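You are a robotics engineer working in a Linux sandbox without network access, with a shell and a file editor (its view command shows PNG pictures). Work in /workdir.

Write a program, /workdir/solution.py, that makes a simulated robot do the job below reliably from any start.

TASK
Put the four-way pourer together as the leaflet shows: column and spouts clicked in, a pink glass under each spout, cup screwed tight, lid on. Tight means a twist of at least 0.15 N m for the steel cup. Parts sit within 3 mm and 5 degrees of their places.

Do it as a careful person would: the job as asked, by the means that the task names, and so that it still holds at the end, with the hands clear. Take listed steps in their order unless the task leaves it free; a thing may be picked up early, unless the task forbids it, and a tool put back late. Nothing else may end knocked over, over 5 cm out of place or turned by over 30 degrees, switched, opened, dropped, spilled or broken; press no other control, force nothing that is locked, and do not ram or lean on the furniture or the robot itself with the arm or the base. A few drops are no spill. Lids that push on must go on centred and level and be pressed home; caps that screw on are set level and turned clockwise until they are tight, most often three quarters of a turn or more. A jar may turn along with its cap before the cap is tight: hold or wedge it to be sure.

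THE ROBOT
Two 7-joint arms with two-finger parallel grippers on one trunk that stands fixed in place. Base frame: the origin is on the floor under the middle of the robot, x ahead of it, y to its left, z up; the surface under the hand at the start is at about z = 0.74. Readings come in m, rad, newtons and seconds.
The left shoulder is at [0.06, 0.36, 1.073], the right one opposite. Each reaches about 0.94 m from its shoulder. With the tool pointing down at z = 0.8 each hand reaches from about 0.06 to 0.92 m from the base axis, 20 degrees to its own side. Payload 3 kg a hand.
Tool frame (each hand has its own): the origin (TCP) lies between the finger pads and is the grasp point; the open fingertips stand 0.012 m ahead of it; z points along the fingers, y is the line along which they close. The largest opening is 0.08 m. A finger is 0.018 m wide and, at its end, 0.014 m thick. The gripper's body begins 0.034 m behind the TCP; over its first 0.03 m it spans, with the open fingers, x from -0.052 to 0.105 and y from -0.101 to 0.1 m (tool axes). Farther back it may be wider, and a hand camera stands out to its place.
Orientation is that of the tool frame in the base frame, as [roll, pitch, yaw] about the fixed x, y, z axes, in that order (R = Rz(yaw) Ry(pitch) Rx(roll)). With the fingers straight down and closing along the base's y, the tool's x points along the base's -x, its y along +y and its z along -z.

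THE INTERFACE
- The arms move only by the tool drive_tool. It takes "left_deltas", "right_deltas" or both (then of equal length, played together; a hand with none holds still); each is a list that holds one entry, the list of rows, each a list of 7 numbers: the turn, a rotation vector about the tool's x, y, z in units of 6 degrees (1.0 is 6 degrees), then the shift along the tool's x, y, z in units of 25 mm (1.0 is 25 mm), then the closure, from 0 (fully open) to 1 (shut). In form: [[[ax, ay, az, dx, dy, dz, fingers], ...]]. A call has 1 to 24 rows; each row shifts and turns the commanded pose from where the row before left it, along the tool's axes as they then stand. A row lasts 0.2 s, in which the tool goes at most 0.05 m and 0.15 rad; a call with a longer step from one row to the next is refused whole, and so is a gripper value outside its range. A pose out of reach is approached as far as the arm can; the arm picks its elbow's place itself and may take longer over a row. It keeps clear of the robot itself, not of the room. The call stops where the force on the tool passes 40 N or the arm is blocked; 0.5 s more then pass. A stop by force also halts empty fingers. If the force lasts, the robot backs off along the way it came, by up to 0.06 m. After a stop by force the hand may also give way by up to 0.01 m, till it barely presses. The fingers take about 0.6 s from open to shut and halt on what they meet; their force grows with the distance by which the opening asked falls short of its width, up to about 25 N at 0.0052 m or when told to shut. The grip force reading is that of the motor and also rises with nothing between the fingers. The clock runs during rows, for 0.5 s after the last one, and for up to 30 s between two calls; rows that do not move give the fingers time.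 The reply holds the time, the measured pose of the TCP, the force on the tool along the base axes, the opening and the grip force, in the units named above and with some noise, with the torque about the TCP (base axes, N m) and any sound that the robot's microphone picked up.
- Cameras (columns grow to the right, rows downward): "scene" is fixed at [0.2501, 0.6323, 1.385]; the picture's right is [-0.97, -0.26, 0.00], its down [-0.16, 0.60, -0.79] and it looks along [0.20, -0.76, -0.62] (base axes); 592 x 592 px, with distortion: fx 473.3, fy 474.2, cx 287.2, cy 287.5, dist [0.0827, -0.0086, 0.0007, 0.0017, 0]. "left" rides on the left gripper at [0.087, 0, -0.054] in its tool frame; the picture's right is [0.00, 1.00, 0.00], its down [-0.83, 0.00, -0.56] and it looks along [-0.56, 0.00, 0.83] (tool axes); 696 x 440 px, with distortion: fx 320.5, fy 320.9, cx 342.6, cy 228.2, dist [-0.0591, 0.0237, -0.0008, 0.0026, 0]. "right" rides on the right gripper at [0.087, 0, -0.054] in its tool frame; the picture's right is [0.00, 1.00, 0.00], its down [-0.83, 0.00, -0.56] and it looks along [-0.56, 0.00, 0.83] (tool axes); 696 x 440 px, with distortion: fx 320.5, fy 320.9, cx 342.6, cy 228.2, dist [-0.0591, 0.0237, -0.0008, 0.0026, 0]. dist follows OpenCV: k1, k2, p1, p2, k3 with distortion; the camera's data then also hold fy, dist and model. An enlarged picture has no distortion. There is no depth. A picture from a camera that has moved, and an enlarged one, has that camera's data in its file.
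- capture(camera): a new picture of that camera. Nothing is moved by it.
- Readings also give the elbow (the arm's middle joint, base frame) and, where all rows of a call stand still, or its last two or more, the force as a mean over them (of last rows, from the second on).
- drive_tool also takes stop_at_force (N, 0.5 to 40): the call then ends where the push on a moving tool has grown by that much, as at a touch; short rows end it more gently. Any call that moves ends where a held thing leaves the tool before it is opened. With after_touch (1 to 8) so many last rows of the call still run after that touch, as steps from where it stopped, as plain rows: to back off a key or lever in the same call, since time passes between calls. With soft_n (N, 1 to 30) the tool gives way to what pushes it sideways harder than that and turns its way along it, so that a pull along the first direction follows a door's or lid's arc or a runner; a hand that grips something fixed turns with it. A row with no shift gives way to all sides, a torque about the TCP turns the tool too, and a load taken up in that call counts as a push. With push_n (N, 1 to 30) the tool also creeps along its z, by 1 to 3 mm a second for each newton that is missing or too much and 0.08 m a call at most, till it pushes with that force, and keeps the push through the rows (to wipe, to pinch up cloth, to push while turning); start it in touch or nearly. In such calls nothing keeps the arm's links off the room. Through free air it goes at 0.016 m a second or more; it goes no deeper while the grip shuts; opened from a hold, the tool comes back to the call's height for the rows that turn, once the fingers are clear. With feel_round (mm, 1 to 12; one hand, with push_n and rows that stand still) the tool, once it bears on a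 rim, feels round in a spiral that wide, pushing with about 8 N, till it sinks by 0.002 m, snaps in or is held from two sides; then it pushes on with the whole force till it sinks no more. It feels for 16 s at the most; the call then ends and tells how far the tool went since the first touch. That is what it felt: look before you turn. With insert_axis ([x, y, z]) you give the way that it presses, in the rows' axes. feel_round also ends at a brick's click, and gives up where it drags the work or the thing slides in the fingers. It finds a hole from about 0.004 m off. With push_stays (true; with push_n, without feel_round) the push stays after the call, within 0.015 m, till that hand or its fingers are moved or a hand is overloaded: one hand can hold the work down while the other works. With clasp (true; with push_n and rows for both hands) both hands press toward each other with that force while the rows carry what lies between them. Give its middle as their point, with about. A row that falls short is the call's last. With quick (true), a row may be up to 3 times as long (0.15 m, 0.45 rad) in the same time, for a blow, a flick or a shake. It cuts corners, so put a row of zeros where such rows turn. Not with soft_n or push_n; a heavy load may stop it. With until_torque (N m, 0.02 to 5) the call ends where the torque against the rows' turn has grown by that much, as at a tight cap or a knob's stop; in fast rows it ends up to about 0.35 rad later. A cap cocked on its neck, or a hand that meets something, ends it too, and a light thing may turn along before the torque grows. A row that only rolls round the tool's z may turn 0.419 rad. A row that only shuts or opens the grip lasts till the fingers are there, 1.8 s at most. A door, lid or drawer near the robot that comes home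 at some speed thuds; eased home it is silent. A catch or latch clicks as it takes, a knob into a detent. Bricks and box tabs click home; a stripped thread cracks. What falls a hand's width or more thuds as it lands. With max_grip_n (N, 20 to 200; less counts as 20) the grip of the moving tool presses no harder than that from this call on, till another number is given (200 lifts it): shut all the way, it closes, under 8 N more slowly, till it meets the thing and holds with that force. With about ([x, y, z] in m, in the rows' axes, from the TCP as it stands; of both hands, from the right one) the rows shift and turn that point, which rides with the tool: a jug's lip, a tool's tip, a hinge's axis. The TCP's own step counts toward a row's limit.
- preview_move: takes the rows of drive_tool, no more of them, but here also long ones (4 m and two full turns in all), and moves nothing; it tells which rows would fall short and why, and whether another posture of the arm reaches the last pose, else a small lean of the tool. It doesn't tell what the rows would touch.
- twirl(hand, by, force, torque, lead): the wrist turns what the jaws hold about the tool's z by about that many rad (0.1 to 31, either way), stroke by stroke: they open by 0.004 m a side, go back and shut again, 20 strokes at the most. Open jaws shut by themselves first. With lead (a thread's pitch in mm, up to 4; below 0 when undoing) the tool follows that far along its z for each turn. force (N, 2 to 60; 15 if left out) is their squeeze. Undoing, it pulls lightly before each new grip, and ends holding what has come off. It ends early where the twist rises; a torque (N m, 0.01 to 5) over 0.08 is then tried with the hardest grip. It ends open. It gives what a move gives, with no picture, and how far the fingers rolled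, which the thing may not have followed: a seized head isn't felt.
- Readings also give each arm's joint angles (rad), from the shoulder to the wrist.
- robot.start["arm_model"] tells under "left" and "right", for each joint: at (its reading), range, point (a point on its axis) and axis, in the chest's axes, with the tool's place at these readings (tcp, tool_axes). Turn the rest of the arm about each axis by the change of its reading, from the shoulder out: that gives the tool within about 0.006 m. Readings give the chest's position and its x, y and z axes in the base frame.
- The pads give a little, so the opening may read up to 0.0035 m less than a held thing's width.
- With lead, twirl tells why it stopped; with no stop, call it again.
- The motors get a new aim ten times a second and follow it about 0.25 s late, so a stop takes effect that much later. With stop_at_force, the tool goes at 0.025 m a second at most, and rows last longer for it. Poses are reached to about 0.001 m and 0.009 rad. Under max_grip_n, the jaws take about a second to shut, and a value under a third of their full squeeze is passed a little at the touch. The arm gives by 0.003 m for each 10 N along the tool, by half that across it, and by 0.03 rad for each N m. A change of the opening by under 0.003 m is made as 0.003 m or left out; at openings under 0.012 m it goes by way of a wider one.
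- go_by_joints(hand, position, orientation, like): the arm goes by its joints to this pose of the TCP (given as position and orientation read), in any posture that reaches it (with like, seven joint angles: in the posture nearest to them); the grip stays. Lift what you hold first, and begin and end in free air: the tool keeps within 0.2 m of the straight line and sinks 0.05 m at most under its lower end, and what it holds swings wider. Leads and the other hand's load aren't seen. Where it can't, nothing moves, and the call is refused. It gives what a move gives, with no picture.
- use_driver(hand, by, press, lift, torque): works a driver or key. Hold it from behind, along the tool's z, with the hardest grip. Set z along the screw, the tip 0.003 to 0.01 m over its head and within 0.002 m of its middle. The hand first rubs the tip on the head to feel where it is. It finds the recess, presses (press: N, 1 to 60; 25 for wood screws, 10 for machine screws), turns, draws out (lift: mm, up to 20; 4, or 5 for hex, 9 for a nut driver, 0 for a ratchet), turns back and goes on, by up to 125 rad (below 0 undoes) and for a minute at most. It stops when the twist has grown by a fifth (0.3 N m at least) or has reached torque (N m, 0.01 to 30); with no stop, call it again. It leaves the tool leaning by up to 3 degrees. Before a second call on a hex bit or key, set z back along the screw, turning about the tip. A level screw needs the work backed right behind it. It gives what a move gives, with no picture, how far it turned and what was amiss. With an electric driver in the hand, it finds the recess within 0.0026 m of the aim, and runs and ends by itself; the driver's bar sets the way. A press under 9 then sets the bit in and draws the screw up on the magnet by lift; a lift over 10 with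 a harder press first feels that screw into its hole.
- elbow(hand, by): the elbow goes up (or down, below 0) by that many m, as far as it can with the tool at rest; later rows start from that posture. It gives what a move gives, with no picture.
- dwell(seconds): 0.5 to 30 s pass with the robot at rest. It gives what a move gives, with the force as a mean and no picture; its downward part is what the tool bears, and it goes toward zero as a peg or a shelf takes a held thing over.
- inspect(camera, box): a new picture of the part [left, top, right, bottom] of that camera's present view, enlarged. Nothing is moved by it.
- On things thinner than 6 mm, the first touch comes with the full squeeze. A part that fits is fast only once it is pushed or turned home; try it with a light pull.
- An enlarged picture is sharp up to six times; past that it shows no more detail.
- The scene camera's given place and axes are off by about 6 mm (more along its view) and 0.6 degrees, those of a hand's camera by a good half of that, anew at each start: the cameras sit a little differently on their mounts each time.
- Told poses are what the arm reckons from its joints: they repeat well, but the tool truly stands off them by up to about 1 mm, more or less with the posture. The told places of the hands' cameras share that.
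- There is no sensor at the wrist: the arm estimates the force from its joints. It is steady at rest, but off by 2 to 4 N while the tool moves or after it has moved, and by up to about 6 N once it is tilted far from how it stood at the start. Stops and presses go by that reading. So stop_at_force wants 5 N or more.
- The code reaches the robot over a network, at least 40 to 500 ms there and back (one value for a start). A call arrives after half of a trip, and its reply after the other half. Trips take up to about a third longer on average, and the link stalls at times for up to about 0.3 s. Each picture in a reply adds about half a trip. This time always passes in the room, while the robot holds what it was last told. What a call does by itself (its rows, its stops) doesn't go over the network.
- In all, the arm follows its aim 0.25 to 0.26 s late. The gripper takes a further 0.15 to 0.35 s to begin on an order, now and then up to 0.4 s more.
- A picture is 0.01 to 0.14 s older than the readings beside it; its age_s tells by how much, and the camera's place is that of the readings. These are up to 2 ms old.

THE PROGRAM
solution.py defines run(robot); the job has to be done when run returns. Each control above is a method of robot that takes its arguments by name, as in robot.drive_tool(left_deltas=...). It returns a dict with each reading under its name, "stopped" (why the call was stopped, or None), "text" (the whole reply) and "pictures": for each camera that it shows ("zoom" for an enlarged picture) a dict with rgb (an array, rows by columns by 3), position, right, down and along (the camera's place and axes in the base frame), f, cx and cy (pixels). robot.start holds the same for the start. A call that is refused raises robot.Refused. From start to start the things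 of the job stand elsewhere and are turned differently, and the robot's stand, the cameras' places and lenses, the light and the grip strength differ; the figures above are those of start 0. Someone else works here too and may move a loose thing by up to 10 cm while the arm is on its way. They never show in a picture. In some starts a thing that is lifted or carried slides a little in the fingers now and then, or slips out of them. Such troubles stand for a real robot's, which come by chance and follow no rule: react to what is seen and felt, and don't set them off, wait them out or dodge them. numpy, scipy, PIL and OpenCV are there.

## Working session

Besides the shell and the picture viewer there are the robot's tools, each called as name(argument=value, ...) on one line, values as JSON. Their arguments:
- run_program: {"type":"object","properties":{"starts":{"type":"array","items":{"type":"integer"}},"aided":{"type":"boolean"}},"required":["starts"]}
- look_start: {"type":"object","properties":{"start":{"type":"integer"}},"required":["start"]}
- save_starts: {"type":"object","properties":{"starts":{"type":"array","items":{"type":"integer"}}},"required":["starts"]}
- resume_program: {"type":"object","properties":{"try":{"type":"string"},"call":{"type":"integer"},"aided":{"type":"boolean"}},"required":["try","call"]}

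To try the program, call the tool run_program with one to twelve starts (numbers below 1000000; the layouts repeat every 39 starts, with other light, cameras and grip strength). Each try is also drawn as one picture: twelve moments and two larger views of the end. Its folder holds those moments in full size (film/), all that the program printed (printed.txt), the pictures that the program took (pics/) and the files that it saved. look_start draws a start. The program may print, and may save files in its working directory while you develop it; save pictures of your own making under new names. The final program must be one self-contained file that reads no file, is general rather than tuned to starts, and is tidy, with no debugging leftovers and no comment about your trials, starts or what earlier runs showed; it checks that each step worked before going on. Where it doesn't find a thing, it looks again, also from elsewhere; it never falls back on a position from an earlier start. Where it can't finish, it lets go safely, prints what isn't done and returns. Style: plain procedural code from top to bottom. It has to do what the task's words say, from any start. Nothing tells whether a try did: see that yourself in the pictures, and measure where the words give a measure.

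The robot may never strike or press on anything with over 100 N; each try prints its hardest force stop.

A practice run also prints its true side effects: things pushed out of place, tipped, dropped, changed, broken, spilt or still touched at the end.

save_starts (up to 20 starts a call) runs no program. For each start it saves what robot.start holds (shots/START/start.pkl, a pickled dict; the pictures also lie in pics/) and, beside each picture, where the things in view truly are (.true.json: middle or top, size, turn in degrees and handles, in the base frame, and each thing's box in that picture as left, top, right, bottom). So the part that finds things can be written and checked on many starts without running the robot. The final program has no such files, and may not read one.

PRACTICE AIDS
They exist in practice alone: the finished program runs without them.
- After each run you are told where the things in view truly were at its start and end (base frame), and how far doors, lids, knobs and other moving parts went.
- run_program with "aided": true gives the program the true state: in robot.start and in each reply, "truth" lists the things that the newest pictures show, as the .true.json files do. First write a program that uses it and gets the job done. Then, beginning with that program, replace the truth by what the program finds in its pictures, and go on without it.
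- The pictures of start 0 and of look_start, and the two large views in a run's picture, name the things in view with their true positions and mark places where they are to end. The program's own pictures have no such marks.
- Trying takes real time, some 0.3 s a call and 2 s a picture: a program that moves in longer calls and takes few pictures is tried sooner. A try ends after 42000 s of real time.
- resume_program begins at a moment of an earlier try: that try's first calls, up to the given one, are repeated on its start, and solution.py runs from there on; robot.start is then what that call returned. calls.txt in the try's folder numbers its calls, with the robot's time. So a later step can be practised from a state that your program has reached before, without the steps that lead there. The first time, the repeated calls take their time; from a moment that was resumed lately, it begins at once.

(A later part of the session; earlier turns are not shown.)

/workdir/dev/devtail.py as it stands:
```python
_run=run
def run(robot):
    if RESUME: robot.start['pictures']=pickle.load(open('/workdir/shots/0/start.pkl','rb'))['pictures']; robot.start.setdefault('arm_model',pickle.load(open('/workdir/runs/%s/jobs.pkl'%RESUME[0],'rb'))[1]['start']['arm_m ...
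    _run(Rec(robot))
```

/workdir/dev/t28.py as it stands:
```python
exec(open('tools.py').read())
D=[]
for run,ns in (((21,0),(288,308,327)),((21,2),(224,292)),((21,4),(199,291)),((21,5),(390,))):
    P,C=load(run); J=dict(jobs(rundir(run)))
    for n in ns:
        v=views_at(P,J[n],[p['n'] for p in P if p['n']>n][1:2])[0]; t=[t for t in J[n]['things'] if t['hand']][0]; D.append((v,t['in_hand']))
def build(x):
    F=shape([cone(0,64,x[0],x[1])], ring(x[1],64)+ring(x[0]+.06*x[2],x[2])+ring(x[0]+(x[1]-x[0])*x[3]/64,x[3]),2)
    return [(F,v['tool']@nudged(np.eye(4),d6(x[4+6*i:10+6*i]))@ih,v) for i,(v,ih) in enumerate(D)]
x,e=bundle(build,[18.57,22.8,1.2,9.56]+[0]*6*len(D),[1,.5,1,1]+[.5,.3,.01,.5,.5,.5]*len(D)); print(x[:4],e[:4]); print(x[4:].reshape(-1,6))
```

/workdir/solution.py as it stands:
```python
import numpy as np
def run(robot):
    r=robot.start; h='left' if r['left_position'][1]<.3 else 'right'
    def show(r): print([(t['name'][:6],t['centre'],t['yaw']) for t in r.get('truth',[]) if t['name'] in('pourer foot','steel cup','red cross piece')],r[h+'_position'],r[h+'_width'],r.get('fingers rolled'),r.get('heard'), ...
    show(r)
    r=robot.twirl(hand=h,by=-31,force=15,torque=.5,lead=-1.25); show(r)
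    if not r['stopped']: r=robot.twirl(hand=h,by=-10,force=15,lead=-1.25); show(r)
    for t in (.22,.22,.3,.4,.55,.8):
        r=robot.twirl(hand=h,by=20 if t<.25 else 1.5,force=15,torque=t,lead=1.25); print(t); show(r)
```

```bash
cd /workdir/dev; export OMP_NUM_THREADS=1; sed -i 's/ring(x\[2\],0)/ring(x[0]+.06*x[2],x[2])/; s/\[18.2,22.7,18,10\]/[18.57,22.8,1.2,9.56]/' t28.py; python t28.py | head -2; cat src/70_handle.py | sed -n '40,125p'
```

```text
share 0.65 rms 0.45
[18.54 22.85  2.24  9.49] [0.05 0.04 0.11 0.1 ]
                        leeway((0.3, 3, 0), (2, 0.3, 10), turn("z", heading_of(tool[:, 1]) - 90), lever))
    log("  inhand", st(before, inv(tool) @ pose), share, told(job, thing, pose))
    if share > GLIMPSED:
        thing.update(pose=pose, in_hand=inv(tool) @ pose)
    return differ(before, thing["in_hand"])


def press(job, hand, force, **options):
    """Push straight down for a while, then ease off."""
    reply = play(job, hand, np.zeros((14, 6)), push_n=force, insert_axis=(-tool_pose(job, hand)[2, :3]).tolist(), **options)
    log("    force", reply[hand + "_wrist_force"])
    align(job, hand, tool_pose(job, hand))


def seat(job, thing, goal, place):
    """Lower a held part into its place, feeling for it if need be, and tell whether it got there."""
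    hand, kind = thing["hand"], thing["kind"]
    deep = goal[2, 3] + (8 if (kind, place["home"]) == ("cup", "foot") else 4.5) * MM
    job["snapped"] = False
    drive(job, hand, shift(z=-4 * MM) @ goal @ inv(thing["in_hand"]), stride=2 * MM, touch=7)
    log("  down", st(goal, thing["pose"]), job["reading"][hand + "_wrist_force"])
    if thing["pose"][2, 3] > deep and place["home"]:
        press(job, hand, 8, feel_round=4)
        log("  felt", st(goal, thing["pose"]), job["reading"][hand + "_wrist_force"])
    if place["home"] == "foot" and (kind == "lid" or kind in CLICKS and thing["pose"][2, 3] < deep):
        for force in PUSHES:
            if not job["snapped"]:
                press(job, hand, force, soft_n=2)
        log("  pressed", st(goal, thing["pose"]), job["snapped"])
        return job["snapped"] or kind == "lid" and thing["pose"][2, 3] < goal[2, 3] + 2 * MM
    return thing["pose"][2, 3] < deep


def screw_tight(job, hand, cup):
    for _ in range(3):
        reply = take_reading(job, hand, job["robot"].twirl(hand=hand, by=20, force=15, torque=TIGHT, lead=1.25))
        if "torque asked for" in (reply["stopped"] or ""):
            return
    lose(job, cup, "doesn't get tight")


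def put_down(job, thing, place):
    hand, base, spot = thing["hand"], place["base"], inv(place["base"]["pose"]) @ place["pose"]
    log(" PUT", thing["kind"], base["kind"], "tilt", round(180 - tilt_of(place["pose"] @ inv(thing["in_hand"]))), place["pose"][:3, 3])
    aside = shift(y=45 * MM * (base["kind"] == "column"))
    call_up(job, hand)
    travel(job, hand, shift(z=place["entry"] + 18 * MM) @ place["pose"] @ inv(thing["in_hand"]) @ aside)
    focus = np.r_[around(points_of(thing), 5 * MM), around(place["pose"][:3, 3], 25 * MM)]
    views = [look(job, hand), look(job, hand, focus)]
    if has_slid(job, thing, views):
        return
    goal = sight(job, base, views) @ spot if place["home"] else place["pose"]
    align(job, hand, shift(z=place["entry"] + 4 * MM) @ goal @ inv(thing["in_hand"]))
    if not seat(job, thing, goal, place):
        raise RuntimeError("the %s doesn't go into its place" % thing["kind"])
    thing.update(hand=None, pose=goal)
    if (thing["kind"], place["home"]) == ("cup", "foot"):
        screw_tight(job, hand, thing)
    thing["home"] = place["home"]
    set_fingers(job, hand, thing["width"] + SPREAD)
    drive(job, hand, shift(z=HOVER) @ job["aim"][hand], stride=20 * MM)
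    if place["home"] == "foot" and thing["kind"] in CLICKS + ("cup",):
        return
    if not examine(job, thing, hand) or place["home"] and apart(thing["pose"], goal) > 5 * MM:
        lose(job, thing, "didn't stay where it was put")
    if place["home"] and thing["kind"] != "cross":
        thing["pose"] = base["pose"] @ spot


# ---------------------------------------------------------------- the job

MOST_TROUBLES = 5
MOST_CARRIES = 60


def back_off(job):
    """After a trouble: empty fingers open, and both hands rise clear."""
    for hand in HANDS:
        if not held_by(job, hand):
            set_fingers(job, hand, job["reading"][hand + "_width"] + SPREAD)
        if tool_pose(job, hand)[2, 3] < TABLE_TOP + 0.24:
            drive(job, hand, shift(z=HOVER) @ tool_pose(job, hand), touch=15)


def retire(job):
    """Put back what is still held, and draw both hands away."""
```

```bash
cd /workdir/dev; ls; wc -l src/*; cat build.sh; cat src/00_head* src/10_frames* src/12_consts* src/20_shapes* src/25_parts*
```

```text
L
__pycache__
base0.py
base1.py
build.sh
devhead.py
devtail.py
e1.py
e2.py
e3.py
edit.py
exp1.py
exp2.py
fake.py
kin0.py
lay.py
lay2.py
log.txt
m.png
mont.py
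mount3_left.pkl
mount3_mid.pkl
mount3_told.pkl
mount3_tool.pkl
prof.py
rec.pkl
rec.py
src
src_bak1
src_ok1
t1.py
t10.py
t11.py
t12.py
t13.py
t13b.py
t14.py
t15.py
t16.py
t17.py
t18.py
t19.py
t2.py
t20.py
t21.py
t22.py
t23.py
t24.py
t25.py
t26.py
t27.py
t28.py
t3.py
t4.py
t5.py
t6.py
t7.py
t8.py
t9.py
tools.py
   29 src/00_head.py
   55 src/10_frames.py
    6 src/12_consts.py
   57 src/20_shapes.py
   45 src/25_parts.py
  168 src/30_arms.py
  134 src/35_moves.py
  189 src/40_edges.py
  168 src/45_look.py
  113 src/50_find.py
  141 src/55_stock.py
  177 src/60_plan.py
  172 src/70_handle.py
 1454 total
#!/bin/bash
# build.sh            -> development build with logging ; build.sh RUN CALL -> resume build ; build.sh final -> clean build
cd /workdir/dev
if [ "$1" = final ]; then cat src/*.py | grep -v '^\s*log(' > ../solution.py
else (cat src/*.py devhead.py; [ -n "$1" ] && echo "RESUME=('$1',$2)"; cat devtail.py) > ../solution.py; fi
python -m py_compile ../solution.py && wc -l ../solution.py
import cv2
import numpy as np
from numpy.linalg import inv, norm
from scipy.ndimage import gaussian_filter1d, maximum_filter, maximum_filter1d
from scipy.optimize import least_squares
from scipy.spatial.transform import Rotation

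MM = 0.001
HANDS = ("left", "right")
TABLE_TOP = 0.74
FULL_OPENING = 0.08
PIXEL_MIDDLE = 0.5
CORNERS = [(1, 1), (-1, 1), (-1, -1), (1, -1)]
SIDES = [(1, 0), (0, 1), (-1, 0), (0, -1)]
REST_POSTURE = np.array([0, 0, 0, 2.0, 0, 1.14, -0.785])
LEAST_BEND = np.array([-9, -9, -9, 0.62, -9, -9, -9])
ROOMY = 40 * MM
BERTH = {"leaflet": 8 * MM}
BULK = {"spout": 2, "cup": 2, "column": 1}
WANTED = {"column": 1, "glass": 4, "cross": 1, "cup": 1, "spout": 4, "lid": 1}
ROUND = ("glass", "cup", "spout", "lid")
CLICKS = ("column", "spout")
FASTENED = CLICKS + ("cup", "lid")
HOVER = 60 * MM
SEEN = 0.4
GLIMPSED = 0.3
FURNITURE = ("table", "leaflet", "rack")


# ---------------------------------------------------------------- frames

def frame(position=(0, 0, 0), axes=None):
    pose = np.eye(4)
    pose[:3, 3] = position
    if axes is not None:
        pose[:3, :3] = axes
    return pose


def turn(axis, degrees):
    return frame(axes=Rotation.from_euler(axis, degrees, degrees=True).as_matrix())


def shift(x=0.0, y=0.0, z=0.0):
    return frame((x, y, z))


def apply(pose, points):
    return points @ pose[:3, :3].T + pose[:3, 3]


def unit(vectors):
    return vectors / (norm(vectors, axis=-1, keepdims=True) + 1e-12)


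def nudged(pose, step):
    """The pose turned about its own origin by step[:3] and shifted by step[3:] (base axes)."""
    return frame(pose[:3, 3] + step[3:], Rotation.from_rotvec(step[:3]).as_matrix() @ pose[:3, :3])


def step_between(start, end):
    """The step that nudged() needs to get from start to end."""
    swing = Rotation.from_matrix(end[:3, :3] @ start[:3, :3].T).as_rotvec()
    return np.r_[swing, end[:3, 3] - start[:3, 3]]


def differ(first, second):
    change = step_between(first, second)
    return norm(change[3:]) > 4 * MM or norm(change[:3]) > 0.08


def tilt_of(pose):
    return np.degrees(np.arccos(np.clip(pose[2, 2], -1, 1)))


def heading_of(vector):
    return np.degrees(np.arctan2(vector[1], vector[0]))


def apart(first, second):
    """Level distance between two poses."""
    return norm(first[:2, 3] - second[:2, 3])


DOWN = turn("y", 180)
CAMERA_MOUNT = frame((0.0865, 0, -0.0535)) @ turn("y", -34.28) @ turn("z", 90)
WAITING = {"left": shift(0.26, 0.62, 1.0) @ turn("z", 45) @ DOWN, "right": shift(0.31, -0.38, 1.15) @ DOWN}
CROSSING = {"left": shift(0.45, 0.20, 1.10) @ DOWN, "right": shift(0.45, -0.24, 1.10) @ DOWN}


# ---------------------------------------------------------------- shapes (given in mm)
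# A shape has solids, which hide things and are in the way, and wires, the edges that it shows.

def box(half_x, half_y, bottom, top, x=0, y=0):
    return {"low": MM * np.array([x - half_x, y - half_y, bottom]),
            "high": MM * np.array([x + half_x, y + half_y, top])}


def cone(bottom, top, bottom_radius, top_radius):
    widest = max(bottom_radius, top_radius)
    return dict(box(widest, widest, bottom, top), radii=MM * np.array([bottom_radius, top_radius]))


def hull_of(solid, grow=0.0):
    """Points round the bottom and the top of a solid, grown by so much."""
    low, high = solid["low"] - grow, solid["high"] + grow
    if "radii" not in solid:
        return np.array(np.meshgrid(*zip(low, high))).reshape(3, -1).T
    return np.array([(radius * np.cos(angle), radius * np.sin(angle), z) for angle in np.arange(16) * np.pi / 8
                     for radius, z in zip(solid["radii"] + grow, (low[2], high[2]))])


def line(*corners):
    return [MM * np.array(corners, float)]


def ring(radius, z, x=0, y=0):
    angles = np.linspace(0, 2 * np.pi, 97)
    return line(*[(x + radius * np.cos(a), y + radius * np.sin(a), z) for a in angles])


def oblong(half_x, half_y, z, x=0, y=0):
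    return line(*[(x + a * half_x, y + b * half_y, z) for a, b in CORNERS + CORNERS[:1]])


def uprights(half_x, half_y, bottom, top, x=0, y=0):
    return [line((x + a * half_x, y + b * half_y, bottom), (x + a * half_x, y + b * half_y, top))[0]
            for a, b in CORNERS]


def shape(solids, wires, spacing, clear=False):
    """Sample the wires every so many mm, with the way that they run there."""
    points, ways = [], []
    for wire in wires:
        legs = np.diff(wire, axis=0)
        run_up = np.r_[0, np.cumsum(norm(legs, axis=1))]
        count = max(2, int(run_up[-1] / (spacing * MM)))
        at = (np.arange(count) + 0.5) / count * run_up[-1]
        leg = np.searchsorted(run_up, at) - 1
        points.append(wire[leg] + unit(legs[leg]) * (at - run_up[leg])[:, None])
        ways.append(unit(legs[leg]))
    low = np.min([solid["low"] for solid in solids], axis=0)
    high = np.max([solid["high"] for solid in solids], axis=0)
    return {"solids": solids, "points": np.vstack(points), "ways": np.vstack(ways), "clear": clear,
            "spacing": spacing * MM, "middle": (low + high) / 2, "radius": norm(high - low) / 2}


def cross_wires(z):
    corners = [(a * c + b * s, b * c - a * s, z) for c, s in SIDES for a, b in [(13, 13), (74, 13), (74, -13)]]
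    return line(*corners, corners[0])


def rings(radius, z, places):
    return [ring(radius, z, x, y)[0] for x, y in places]


OUTLETS = [(60 * a, 60 * b) for a, b in SIDES]
RACK_HOLES = [(-35, 46 * k) for k in (-1.5, -0.5, 0.5, 1.5)]
SHAPES = {
    "table": shape([box(350, 450, -30, 0), box(700, 100, -700, 1200, y=-558), box(100, 700, -700, 1200, x=458)],
                   oblong(349.5, 449.5, 0), 10),
    "leaflet": shape([box(148.5, 210, -60, 0, x=148.5)],
                     oblong(148.5, 210, 0, x=148.5) + oblong(43.2, 202, 0, x=138.7) + oblong(131, 67, 0, x=138.7)
                     + oblong(34, 34, 0, x=45.5, y=-134), 8),
    "rack": shape([box(60, 85, 0, 25)], oblong(60, 85, 25) + oblong(60, 85, 0) + rings(5.4, 25, RACK_HOLES), 2.5),
    "foot": shape([box(90, 90, 0, 22), box(17, 17, 22, 42)],
                  oblong(90, 90, 22) + oblong(17, 17, 42) + oblong(10.45, 10.45, 42) + rings(21.25, 22, OUTLETS), 2.5),
    "column": shape([box(10, 10, 0, 20), box(12, 12, 20, 88), box(8, 8, 88, 98), cone(98, 111, 3.8, 3.8)],
                    oblong(10, 10, 1.5) + uprights(10, 10, 1.5, 20) + oblong(12, 12, 20) + uprights(12, 12, 20, 88)
                    + oblong(12, 12, 88) + uprights(8, 8, 88, 97.8) + oblong(8, 8, 97.8), 1.5),
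    "cross": shape([box(74, 13, 0, 12), box(13, 74, 0, 12)],
                   cross_wires(12) + cross_wires(0.3) + oblong(8.5, 8.5, 12) + rings(5, 12, OUTLETS), 2),
    "glass": shape([cone(0, 64, 19.2, 22.7)], ring(22.7, 64) + ring(21.3, 64), 2, clear=True),
    "cup": shape([cone(0, 14, 18, 18), cone(14, 32, 18, 28), cone(32, 70, 28, 28)],
                 ring(18, 0) + ring(18, 14) + ring(27.95, 70) + ring(24.9, 70), 2),
    "spout": shape([cone(0, 3, 3, 4.5), cone(3, 19, 4.5, 4.5), cone(19, 34.5, 8.9, 8.9), cone(34.5, 36, 8.9, 7.4)],
                   ring(3, 0) + ring(8.9, 19) + ring(8.9, 34.5) + ring(7.4, 36), 1),
    "lid": shape([cone(0, 8, 24, 24), cone(8, 11.3, 29, 29), cone(11.3, 27.5, 8, 8)],
                 ring(28.9, 8) + ring(28.9, 11.3) + ring(8, 11.3) + ring(7.8, 27.5), 2),
}
SHAPES["spare"] = SHAPES["glass"]
HELD_SHAPES = dict(SHAPES, glass=shape(SHAPES["glass"]["solids"], ring(22.7, 64) + ring(19.2, 0), 2))


def finger_shape(width):
    """The two fingers at an opening (m), in the tool frame."""
    half = width / MM / 2
    steps = [(9, 0, 14.5, -6.5, 11), (10, 8, 20, -13, -6.5), (10.5, 11, 27, -40, -13)]
    return shape([box(x, (outer - inner) / 2, low, high, y=side * (half + (inner + outer) / 2))
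                  for x, inner, outer, low, high in steps for side in (-1, 1)], ring(1, 0), 1)
```

```bash
cd /workdir/dev; cat src/70_handle*
```

```text
# ---------------------------------------------------------------- handling the parts

PUSHES = (14, 22, 30, 30)
TIGHT = 0.22


def pick_up(job, plan):
    thing, hand, grip = plan["thing"], plan["hand"], plan["grip"]
    thing.update(pose=plan["from"], home=None)
    log("PICK", thing["kind"], hand, plan["cost"], "lean", round(180 - tilt_of(grip["tool"])), "tilt", round(180 - tilt_of(thing["pose"] @ grip["tool"])), grip["width"], core_of(thing), "to", plan["to"]["base"]["kind"])
    call_up(job, hand)
    set_fingers(job, hand, FULL_OPENING)
    travel(job, hand, shift(z=HOVER) @ thing["pose"] @ grip["tool"])
    if not examine(job, thing, hand):
        lose(job, thing, "isn't where it was")
    if differ(thing["pose"], plan["from"]):
        return
    set_fingers(job, hand, grip["width"] + SPREAD)
    align(job, hand, shift(z=HOVER / 2) @ thing["pose"] @ grip["tool"])
    if drive(job, hand, thing["pose"] @ grip["tool"], touch=8) and differ(job["aim"][hand], thing["pose"] @ grip["tool"]):
        lose(job, thing, "has something in the hand's way")
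    if abs(set_fingers(job, hand, 0) + MM - grip["width"]) > grip["doubt"]:
        log("width", job["reading"][hand + "_width"])
        lose(job, thing, "wasn't between the fingers")
    thing.update(hand=hand, in_hand=inv(tool_pose(job, hand)) @ thing["pose"], width=grip["width"], origin=thing["pose"])
    thing["in_hand"] = shift(y=inv(grip["tool"])[1, 3] - thing["in_hand"][1, 3]) @ thing["in_hand"]
    drive(job, hand, shift(z=50 * MM) @ job["aim"][hand], stride=12 * MM)
    log("  lifted", job["reading"][hand + "_width"], job["reading"][hand + "_gripper_force"])


def has_slid(job, thing, views):
    """Correct where a thing sits in the fingers, and tell whether that has changed much."""
    tool, before = tool_pose(job, thing["hand"]), thing["in_hand"]
    views = [dict(view, screens=view["screens"][:1]) for view in views]
    eye = job["mount"][thing["hand"]][:3, 3] - apply(before, SHAPES[thing["kind"]]["middle"])
    facing, lever = tool @ turn("y", -np.degrees(np.arctan2(eye[2], eye[0]))), tool[:3, :3] @ before[:3, 3]
    pose, share = refit(job, thing, views, leeway((0.3, 1, 0), (0, 0.3, 1), facing, lever),
                        leeway((0.3, 3, 0), (2, 0.3, 10), turn("z", heading_of(tool[:, 1]) - 90), lever))
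    log("  inhand", st(before, inv(tool) @ pose), share, told(job, thing, pose))
    if share > GLIMPSED:
        thing.update(pose=pose, in_hand=inv(tool) @ pose)
    return differ(before, thing["in_hand"])


def press(job, hand, force, **options):
    """Push straight down for a while, then ease off."""
    reply = play(job, hand, np.zeros((14, 6)), push_n=force, insert_axis=(-tool_pose(job, hand)[2, :3]).tolist(), **options)
    log("    force", reply[hand + "_wrist_force"])
    align(job, hand, tool_pose(job, hand))


def seat(job, thing, goal, place):
    """Lower a held part into its place, feeling for it if need be, and tell whether it got there."""
    hand, kind = thing["hand"], thing["kind"]
    deep = goal[2, 3] + (8 if (kind, place["home"]) == ("cup", "foot") else 4.5) * MM
    job["snapped"] = False
    drive(job, hand, shift(z=-4 * MM) @ goal @ inv(thing["in_hand"]), stride=2 * MM, touch=7)
    log("  down", st(goal, thing["pose"]), job["reading"][hand + "_wrist_force"])
    if thing["pose"][2, 3] > deep and place["home"]:
        press(job, hand, 8, feel_round=4)
        log("  felt", st(goal, thing["pose"]), job["reading"][hand + "_wrist_force"])
    if place["home"] == "foot" and (kind == "lid" or kind in CLICKS and thing["pose"][2, 3] < deep):
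        for force in PUSHES:
            if not job["snapped"]:
                press(job, hand, force, soft_n=2)
        log("  pressed", st(goal, thing["pose"]), job["snapped"])
        return job["snapped"] or kind == "lid" and thing["pose"][2, 3] < goal[2, 3] + 2 * MM
    return thing["pose"][2, 3] < deep


def screw_tight(job, hand, cup):
    for _ in range(3):
        reply = take_reading(job, hand, job["robot"].twirl(hand=hand, by=20, force=15, torque=TIGHT, lead=1.25))
        if "torque asked for" in (reply["stopped"] or ""):
            return
    lose(job, cup, "doesn't get tight")


def put_down(job, thing, place):
    hand, base, spot = thing["hand"], place["base"], inv(place["base"]["pose"]) @ place["pose"]
    log(" PUT", thing["kind"], base["kind"], "tilt", round(180 - tilt_of(place["pose"] @ inv(thing["in_hand"]))), place["pose"][:3, 3])
    aside = shift(y=45 * MM * (base["kind"] == "column"))
    call_up(job, hand)
    travel(job, hand, shift(z=place["entry"] + 18 * MM) @ place["pose"] @ inv(thing["in_hand"]) @ aside)
    focus = np.r_[around(points_of(thing), 5 * MM), around(place["pose"][:3, 3], 25 * MM)]
    views = [look(job, hand), look(job, hand, focus)]
    if has_slid(job, thing, views):
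        return
    goal = sight(job, base, views) @ spot if place["home"] else place["pose"]
    align(job, hand, shift(z=place["entry"] + 4 * MM) @ goal @ inv(thing["in_hand"]))
    if not seat(job, thing, goal, place):
        raise RuntimeError("the %s doesn't go into its place" % thing["kind"])
    thing.update(hand=None, pose=goal)
    if (thing["kind"], place["home"]) == ("cup", "foot"):
        screw_tight(job, hand, thing)
    thing["home"] = place["home"]
    set_fingers(job, hand, thing["width"] + SPREAD)
    drive(job, hand, shift(z=HOVER) @ job["aim"][hand], stride=20 * MM)
    if place["home"] == "foot" and thing["kind"] in CLICKS + ("cup",):
        return
    if not examine(job, thing, hand) or place["home"] and apart(thing["pose"], goal) > 5 * MM:
        lose(job, thing, "didn't stay where it was put")
    if place["home"] and thing["kind"] != "cross":
        thing["pose"] = base["pose"] @ spot


# ---------------------------------------------------------------- the job

MOST_TROUBLES = 5
MOST_CARRIES = 60


def back_off(job):
    """After a trouble: empty fingers open, and both hands rise clear."""
    for hand in HANDS:
        if not held_by(job, hand):
            set_fingers(job, hand, job["reading"][hand + "_width"] + SPREAD)
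        if tool_pose(job, hand)[2, 3] < TABLE_TOP + 0.24:
            drive(job, hand, shift(z=HOVER) @ tool_pose(job, hand), touch=15)


def retire(job):
    """Put back what is still held, and draw both hands away."""
    for _ in range(3):
        try:
            back_off(job)
            for thing in [thing for thing in job["things"] if thing["hand"]]:
                place = {"pose": thing["origin"], "base": the(job, "table"), "entry": 20 * MM, "home": None}
                put_down(job, thing, place)
            if not any(thing["hand"] for thing in job["things"]):
                for hand in sorted(HANDS, key=lambda hand: -apart(job["aim"][hand], WAITING[hand])):
                    travel(job, hand, WAITING[hand])
                return
        except (RuntimeError, job["robot"].Refused) as trouble:
            print("Trouble:", trouble)


def run(robot):
    job = {"robot": robot, "reading": robot.start, "things": [], "troubles": 0, "surveyed": False, "snapped": False, "foot_known": True,
           "ill_tried": {hand: [] for hand in HANDS}, "bound_for": ("left", WAITING["left"]),
           "closure": dict.fromkeys(HANDS, 0.0), "mount": dict.fromkeys(HANDS, CAMERA_MOUNT),
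           "optics": {hand: make_view(robot.start["pictures"][hand], None) for hand in HANDS}}
    job["aim"] = {hand: tool_pose(job, hand) for hand in HANDS}
    job["pedestals"] = pedestal_balls(job)
    job["waiting"] = {hand: solve_arm(job, hand, WAITING[hand][None])[0] for hand in HANDS}
    for _ in range(2 * MOST_CARRIES):
        if not next_kind(job) or job["troubles"] > MOST_TROUBLES:
            break
        log(checkpoint(job))
        try:
            if job.pop("upset", False):
                back_off(job)
            if not job["surveyed"]:
                survey(job)
            if not job["foot_known"]:
                find_foot(job)
            if any(missing(job, kind) for kind in WANTED):
                take_stock(job)
            plan = choose_carry(job)
            if plan["thing"]["hand"]:
                put_down(job, plan["thing"], plan["to"])
            else:
                pick_up(job, plan)
        except (RuntimeError, robot.Refused) as trouble:
            print("Trouble:", trouble)
            log("TROUBLE", trouble)
            job["ill_tried"][job["bound_for"][0]].append(job["bound_for"][1])
            job.update(troubles=job["troubles"] + 1, upset=True)
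    retire(job)
    print("The pourer is complete." if not next_kind(job) else "Not done: the %s and all after it." % next_kind(job))
```

```bash
cd /workdir/dev; cat src/30_arms* src/35_moves*
```

```text
# ---------------------------------------------------------------- reach and clearance

def arm_chain(job, hand, joints):
    """Tool poses, joint points and joint axes for an array of postures."""
    model = job["robot"].start["arm_model"][hand]
    axes_now = np.tile(np.transpose(job["robot"].start["chest axes"]), (len(joints), 1, 1))
    origin = np.array(job["robot"].start["chest position"])
    points, axes = np.empty((2, len(joints), 7, 3))
    for j, (axis, point) in enumerate(zip(unit(np.array(model["axis"])), np.array(model["point"]))):
        points[:, j], axes[:, j] = axes_now @ point + origin, axes_now @ axis
        skew, angle = np.cross(np.eye(3), axis), (joints[:, j] - model["at"][j])[:, None, None]
        axes_now = axes_now @ (np.eye(3) + np.sin(angle) * skew + (1 - np.cos(angle)) * (skew @ skew))
        origin = points[:, j] - axes_now @ point
    tools = np.tile(np.eye(4), (len(joints), 1, 1))
    tools[:, :3, :3] = axes_now @ np.transpose(model["tool_axes"])
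    tools[:, :3, 3] = axes_now @ np.array(model["tcp"]) + origin
    return tools, points, axes


def solve_arm(job, hand, targets, joints=None):
    """Postures for an array of tool poses, and how far (rad) each keeps from the joints' ends.

    From given joints the arm moves as little as it can, as it does in rows; else it keeps its elbow up.
    """
    low, high = np.transpose(job["robot"].start["arm_model"][hand]["range"])
    low = np.maximum(low, LEAST_BEND)
    pull = np.zeros(7)
    if joints is None:
        pull = np.array([0.3, 0.03, 0.3, 0.03, 0.06, 0.02, 0.02])
        joints = np.tile(REST_POSTURE, (len(targets), 1))
        _, points, axes = arm_chain(job, hand, joints[:1])
        out = targets[:, :3, 3] - 0.2 * targets[:, :3, 2] - points[0, 0]
        bearing = np.arctan2(out[:, 1], out[:, 0])
        roll = axes[0, 6, 2] * (np.arctan2(-targets[:, 0, 1], targets[:, 1, 1]) - bearing)
        joints[:, 0] = axes[0, 0, 2] * bearing
        joints[:, 6] += (roll - joints[:, 6] + np.pi) % (2 * np.pi) - np.pi
    for round_ in range(30 if pull.any() else 10):
        tools, points, axes = arm_chain(job, hand, joints)
        swing = Rotation.from_matrix(targets[:, :3, :3] @ tools[:, :3, :3].swapaxes(1, 2)).as_rotvec()
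        error = np.c_[targets[:, :3, 3] - tools[:, :3, 3], 0.3 * swing][..., None]
        rates = np.concatenate([np.cross(axes, tools[:, None, :3, 3] - points), 0.3 * axes], axis=2)
        drift = pull * (REST_POSTURE - joints) + 0.5 * (pull > 0) * (np.clip(joints, low + 0.3, high - 0.3) - joints)
        drift = drift[..., None] * (round_ < 26)
        step = (rates @ np.linalg.solve(rates.swapaxes(1, 2) @ rates + 1e-4 * np.eye(6),
                                        error - rates.swapaxes(1, 2) @ drift) + drift)[..., 0]
        joints = np.clip(joints + step / np.maximum(1, np.abs(step).max(axis=1, keepdims=True) / 0.3), low, high)
    spare = np.minimum(joints - low, high - joints).min(axis=1)
    return joints, np.where(np.abs(error).max(axis=(1, 2)) < 1 * MM, spare, -1.0)


def hand_balls(width):
    """Balls (x, y, z, radius) that cover the hand at an opening (m), in the tool frame."""
    half = width / MM / 2
    balls = [(x, side * (half + y), z, 4) for side in (-1, 1) for x in (-5, 5) for y in (4, 10.5) for z in (8, 0)]
    balls += [(x, side * (half + y), z, 6) for side in (-1, 1) for x in (-5, 5)
              for y, z in ((12, -9), (17, -18), (21, -27))]
    balls += [(x, y, -45, 11) for x in (-11, 11) for y in np.linspace(-92, 92, 15)]
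    balls += [(0, y, z, radius) for y in np.linspace(-80, 80, 7) for z, radius in ((-65, 26), (-92, 30))]
    balls += [(-42, y, z, 13) for y in (-8, 8) for z in (-68, -86)]
    balls += [(92, 0, -74, 23), (65, 0, -88, 12), (45, 0, -96, 12), (-42, 42, -135, 30), (-42, -42, -135, 30)]
    balls += [(0, 0, z, 48) for z in (-140, -175, -210, -245)]
    return MM * np.array(balls)


def place_balls(tools, balls):
    centres = balls[:, :3] @ tools[:, :3, :3].swapaxes(1, 2) + tools[:, None, :3, 3]
    return np.dstack([centres, np.broadcast_to(balls[:, 3], centres.shape[:2])])


def arm_balls(job, hand, joints):
    """Balls that cover elbow, forearm and wrist in an array of postures."""
    _, points, axes = arm_chain(job, hand, joints)
    elbow, wrist = points[:, 3], points[:, 5]
    back = axes[:, 4] * np.sign(((elbow - wrist) * axes[:, 4]).sum(axis=1, keepdims=True))
    inward = axes[:, 5] * (1 if hand == "right" else -1)
    balls = [(elbow + 0.05 * axes[:, 3], 0.065), (elbow - 0.05 * axes[:, 3], 0.065), (wrist, 0.06),
             (wrist + 0.075 * inward, 0.06), (wrist + 0.1 * back + 0.08 * inward, 0.045),
             (wrist + 0.2 * back + 0.02 * inward, 0.065), (wrist + 0.3 * back, 0.065)]
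    return np.stack([np.c_[centre, np.full(len(joints), radius)] for centre, radius in balls], axis=1)


def pedestal_balls(job):
    """Balls that cover both shoulders and the links under them."""
    shoulders = [arm_chain(job, hand, REST_POSTURE[None])[1][0, 1] for hand in HANDS]
    return np.array([np.r_[shoulder - [0, 0, depth], radius] for shoulder in shoulders
                     for depth, radius in ((0, 0.11), (0.13, 0.07), (0.25, 0.08))])


def gaps(balls, things):
    """For each solid of the things and each set of balls, the least distance between them, up to ROOMY."""
    balls = np.ascontiguousarray(np.moveaxis(balls, -1, 0), np.float32)
    low, high = (balls[:3] - balls[3]).min(axis=2).T, (balls[:3] + balls[3]).max(axis=2).T
    found = [np.full(len(low), ROOMY)]
    for thing in things:
        form, middle, back = SHAPES[thing["kind"]], middle_of(thing), np.float32(inv(thing["pose"]))
        near = norm(np.clip(middle, low, high) - middle, axis=1) < form["radius"] + ROOMY
        x, y, z = np.tensordot(back[:3, :3], balls[:3, near], 1) + back[:3, 3, None, None]
        for solid in form["solids"] if near.any() else []:
            ends = np.float32([solid["low"], solid["high"]]).T
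            out = [np.maximum(first - at, at - last) for at, (first, last) in zip((x, y, z), ends)]
            if "radii" in solid:
                out[:2] = [np.sqrt(x * x + y * y) - np.interp(z, ends[2], solid["radii"])]
            gap = (np.sqrt(sum(np.maximum(part, 0) ** 2 for part in out)) - balls[3, near]).min(axis=1)
            found.append(found[0].copy())
            found[-1][near] = np.minimum(gap - BERTH.get(thing["kind"], 0), ROOMY)
    return np.array(found)


def other_hand(hand):
    return "left" if hand == "right" else "right"


def joints_of(job, hand):
    return np.array(job["reading"][hand + "_joint angles"])


def obstacles(job, *left_out):
    return [thing for thing in job["things"] if not thing["hand"] and all(thing is not t for t in left_out)]


def arm_clearance(job, hand, joints, balls, things, other_waits=False):
    """For each posture, the room round the arm and the balls that ride on its tool."""
    other = other_hand(hand)
    resting = job["waiting"][other] if other_waits else joints_of(job, other)[None]
    theirs = np.r_[arm_balls(job, other, resting)[0], job["pedestals"],
                   place_balls(arm_chain(job, other, resting)[0], hand_balls(0.0)[::-3])[0]]
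    arm = arm_balls(job, hand, joints) + [0, 0, 0, 10 * MM]
    ours = np.concatenate([place_balls(arm_chain(job, hand, joints)[0], balls), arm], axis=1)
    large = ours[:, ours[0, :, 3] > 20 * MM, None]
    between = norm(large[..., :3] - theirs[:, :3], axis=-1) - large[..., 3] - theirs[:, 3]
    return np.minimum(gaps(ours, things).min(axis=0), between.min(axis=(1, 2)) - 30 * MM)


def riding_balls(job, hand):
    """Balls that cover the hand as it is now, with what it holds."""
    balls = [hand_balls(job["reading"][hand + "_width"])]
    for thing in job["things"]:
        if thing["hand"] == hand:
            points = outline(SHAPES[thing["kind"]], np.ones(3))[0][::5]
            balls.append(np.c_[apply(thing["in_hand"], points), np.full(len(points), 5 * MM)])
    return np.vstack(balls)


def crowding(room):
    return 8 * MM / np.maximum(room, MM) - 8 * MM / ROOMY


def rate_poses(job, hand, tools, width, things, room, rise=0.0):
    """A cost for each tool pose; infinite where the arm can't get there from above with that much room."""
    costs = np.full(len(tools), np.inf)
    balls = hand_balls(width)
    able = np.flatnonzero(gaps(place_balls(tools, balls), things).min(axis=0) >= room)
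    if len(able):
        lifted = [shift(z=z) @ tools[able] for z in np.unique(rise * np.array([0, 0.2, 0.5, 1]))]
        by_hand = gaps(np.hstack([place_balls(poses, balls) for poses in lifted]), things)
        above, spare_above = solve_arm(job, hand, lifted[-1])
        joints, spare = solve_arm(job, hand, lifted[0], above)
        spare = np.minimum(spare, spare_above)
        by_arm = np.min([arm_clearance(job, hand, q, balls[-4:], things, True) for q in (joints, above)], axis=0)
        cost = crowding(by_hand).sum(axis=0) + crowding(by_arm) + 0.15 / np.maximum(spare, 0.01) \
            + 0.1 * (joints[:, [0, 2, 4]] ** 2).sum(axis=1) + 0.05 * np.abs(joints[:, 6] - joints_of(job, hand)[6])
        costs[able] = np.where((spare > 0.06) & (by_hand.min(axis=0) >= room) & (by_arm >= 10 * MM), cost, np.inf)
    for tried in job["ill_tried"][hand]:
        costs += 8 * ((norm(tools[:, :3, :3] - tried[:3, :3], axis=(1, 2)) < 0.7)
                      & (norm(tools[:, :2, 3] - tried[:2, 3], axis=1) < 0.03))
    return np.where(norm(tools[:, :2, 3] - WAITING[other_hand(hand)][:2, 3], axis=1) > 0.22, costs, np.inf)


# ---------------------------------------------------------------- moving

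def tool_pose(job, hand):
    reading = job["reading"]
    return frame(reading[hand + "_position"], Rotation.from_euler("xyz", reading[hand + "_orientation"]).as_matrix())


def held_by(job, hand):
    return next((thing for thing in job["things"] if thing["hand"] == hand), None)


def lose(job, thing, how):
    """Strike a part off the list, so that it is looked for again."""
    job["things"] = [other for other in job["things"] if other is not thing]
    raise RuntimeError("the %s %s" % (thing["kind"], how))


def take_reading(job, hand, reply):
    """Keep a reply's readings, carry a held thing along, and notice if it has gone."""
    job["reading"] = reply
    job["snapped"] |= "snap" in reply.get("heard", "")
    job["aim"][hand] = tool_pose(job, hand)
    thing = held_by(job, hand)
    if thing:
        thing["pose"] = tool_pose(job, hand) @ thing["in_hand"]
        if reply[hand + "_width"] < 4 * MM:
            lose(job, thing, "slipped out of the fingers")
    return reply


def play(job, hand, rows, **options):
    rows = [[float(value) for value in row] + [job["closure"][hand]] for row in rows]
    return take_reading(job, hand, job["robot"].drive_tool(**{hand + "_deltas": [rows]}, **options))


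def drive(job, hand, target, stride=35 * MM, touch=None):
    """Go straight to a pose. With touch (N) the move may end early on something: then True is returned."""
    start = job["aim"][hand]
    whole = step_between(start, target)
    count = max(1, int(np.ceil(max(norm(whole[3:]) / stride, norm(whole[:3]) / 0.12))))
    poses = [nudged(start, whole * i / count) for i in range(count)]
    rows = [np.r_[np.degrees(whole[:3] @ pose[:3, :3]) / 6, whole[3:] @ pose[:3, :3] / 0.025] / count for pose in poses]
    for first in range(0, count, 24):
        reply = play(job, hand, rows[first:first + 24], **({"stop_at_force": touch} if touch else {}))
        if reply["stopped"] and touch:
            return True
        if reply["stopped"]:
            raise RuntimeError("the %s arm was stopped: %s" % (hand, reply["stopped"]))
    short = step_between(tool_pose(job, hand), target)
    if norm(short[3:]) > 12 * MM or norm(short[:3]) > 0.1:
        raise RuntimeError("the %s arm fell short of its aim" % hand)
    job["aim"][hand] = target
    return False


def set_fingers(job, hand, width):
    """Drive the fingers to an opening (m) and return the one that they reach."""
    aim, closure = job["aim"][hand], float(np.clip(1 - width / FULL_OPENING, 0, 1))
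    if closure != job["closure"][hand]:
        job["closure"][hand] = closure
        if not play(job, hand, [np.zeros(6)])["stopped"]:
            job["aim"][hand] = aim
    return job["reading"][hand + "_width"]


def swing(job, hand, target, joints):
    orientation = Rotation.from_matrix(target[:3, :3]).as_euler("xyz")
    reply = take_reading(job, hand, job["robot"].go_by_joints(
        hand=hand, position=target[:3, 3].tolist(), orientation=orientation.tolist(), like=joints.tolist()))
    if reply["stopped"]:
        raise RuntimeError("the %s arm was stopped: %s" % (hand, reply["stopped"]))


def align(job, hand, target):
    """Go to a pose near by. By the joints the arm gets there more exactly than by rows."""
    joints, spare = solve_arm(job, hand, target[None], joints_of(job, hand)[None])
    if spare[0] < 0:
        raise RuntimeError("the %s arm can't reach its aim" % hand)
    swing(job, hand, target, joints[0])


def routes(job, hand, target):
    """Clear ways to a pose, best first: how far to rise, then the pose over the target and its posture."""
    lifts = np.array([shift(z=z) for z in np.arange(0, 0.29, 0.04)])
    balls, things = riding_balls(job, hand), obstacles(job)
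    ups, up_spare = solve_arm(job, hand, lifts @ job["aim"][hand], np.tile(joints_of(job, hand), (len(lifts), 1)))
    final = solve_arm(job, hand, target[None])[0]
    downs, down_spare = solve_arm(job, hand, lifts @ target, np.tile(final, (len(lifts), 1)))
    up_room, down_room = [arm_clearance(job, hand, joints, balls, things) for joints in (ups, downs)]
    up_good = np.logical_and.accumulate((up_spare >= 0) & (up_room >= min(up_room[0], 4 * MM) - 2 * MM))
    down_good = np.logical_and.accumulate((down_spare > 0.02) & (down_room >= min(down_room[0], 4 * MM) - 2 * MM))
    found, ramp = [], np.linspace(-3 * MM, 60 * MM, 25)
    for up, down in sorted(np.argwhere(np.outer(up_good, down_good)).tolist(), key=sum):
        if found and up + down > min(found)[0]:
            break
        room = arm_clearance(job, hand, np.linspace(ups[up], downs[down], 25), balls, things)
        if (room > np.minimum(8 * MM, np.minimum(up_room[up_good].max() + ramp,
                                                 down_room[down_good].max() + ramp[::-1]))).all():
            found.append((up + down + 0.3 * (ROOMY - room.min()) / MM, up, down))
    return [(lifts[up], lifts[down] @ target, downs[down]) for _, up, down in sorted(found)]


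def travel(job, hand, target, detour=True):
    """Bring the tool to a pose through free air: up, across by the joints, and down."""
    if norm(step_between(job["aim"][hand], target)) < 3 * MM:
        return
    if detour:
        job["bound_for"] = hand, target
    for lift, over, joints in routes(job, hand, target)[:1]:
        if lift[2, 3] > 0:
            drive(job, hand, lift @ job["aim"][hand])
        try:
            swing(job, hand, over, joints)
        except job["robot"].Refused as refusal:
            log("refused", refusal)
            break
        if over[2, 3] > target[2, 3] + MM:
            drive(job, hand, target)
        return
    if not detour:
        raise RuntimeError("the %s arm finds no clear way" % hand)
    log("detour")
    halfway = (joints_of(job, hand) + solve_arm(job, hand, target[None])[0][0]) / 2
    posture = solve_arm(job, hand, CROSSING[hand][None])[0]
    posture[0, 6] = halfway[6]
    travel(job, hand, arm_chain(job, hand, posture)[0][0], detour=False)
    travel(job, hand, target, detour=False)


def call_up(job, hand):
    """Make room for a hand: the other one goes to its waiting place."""
    travel(job, other_hand(hand), WAITING[other_hand(hand)])
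```

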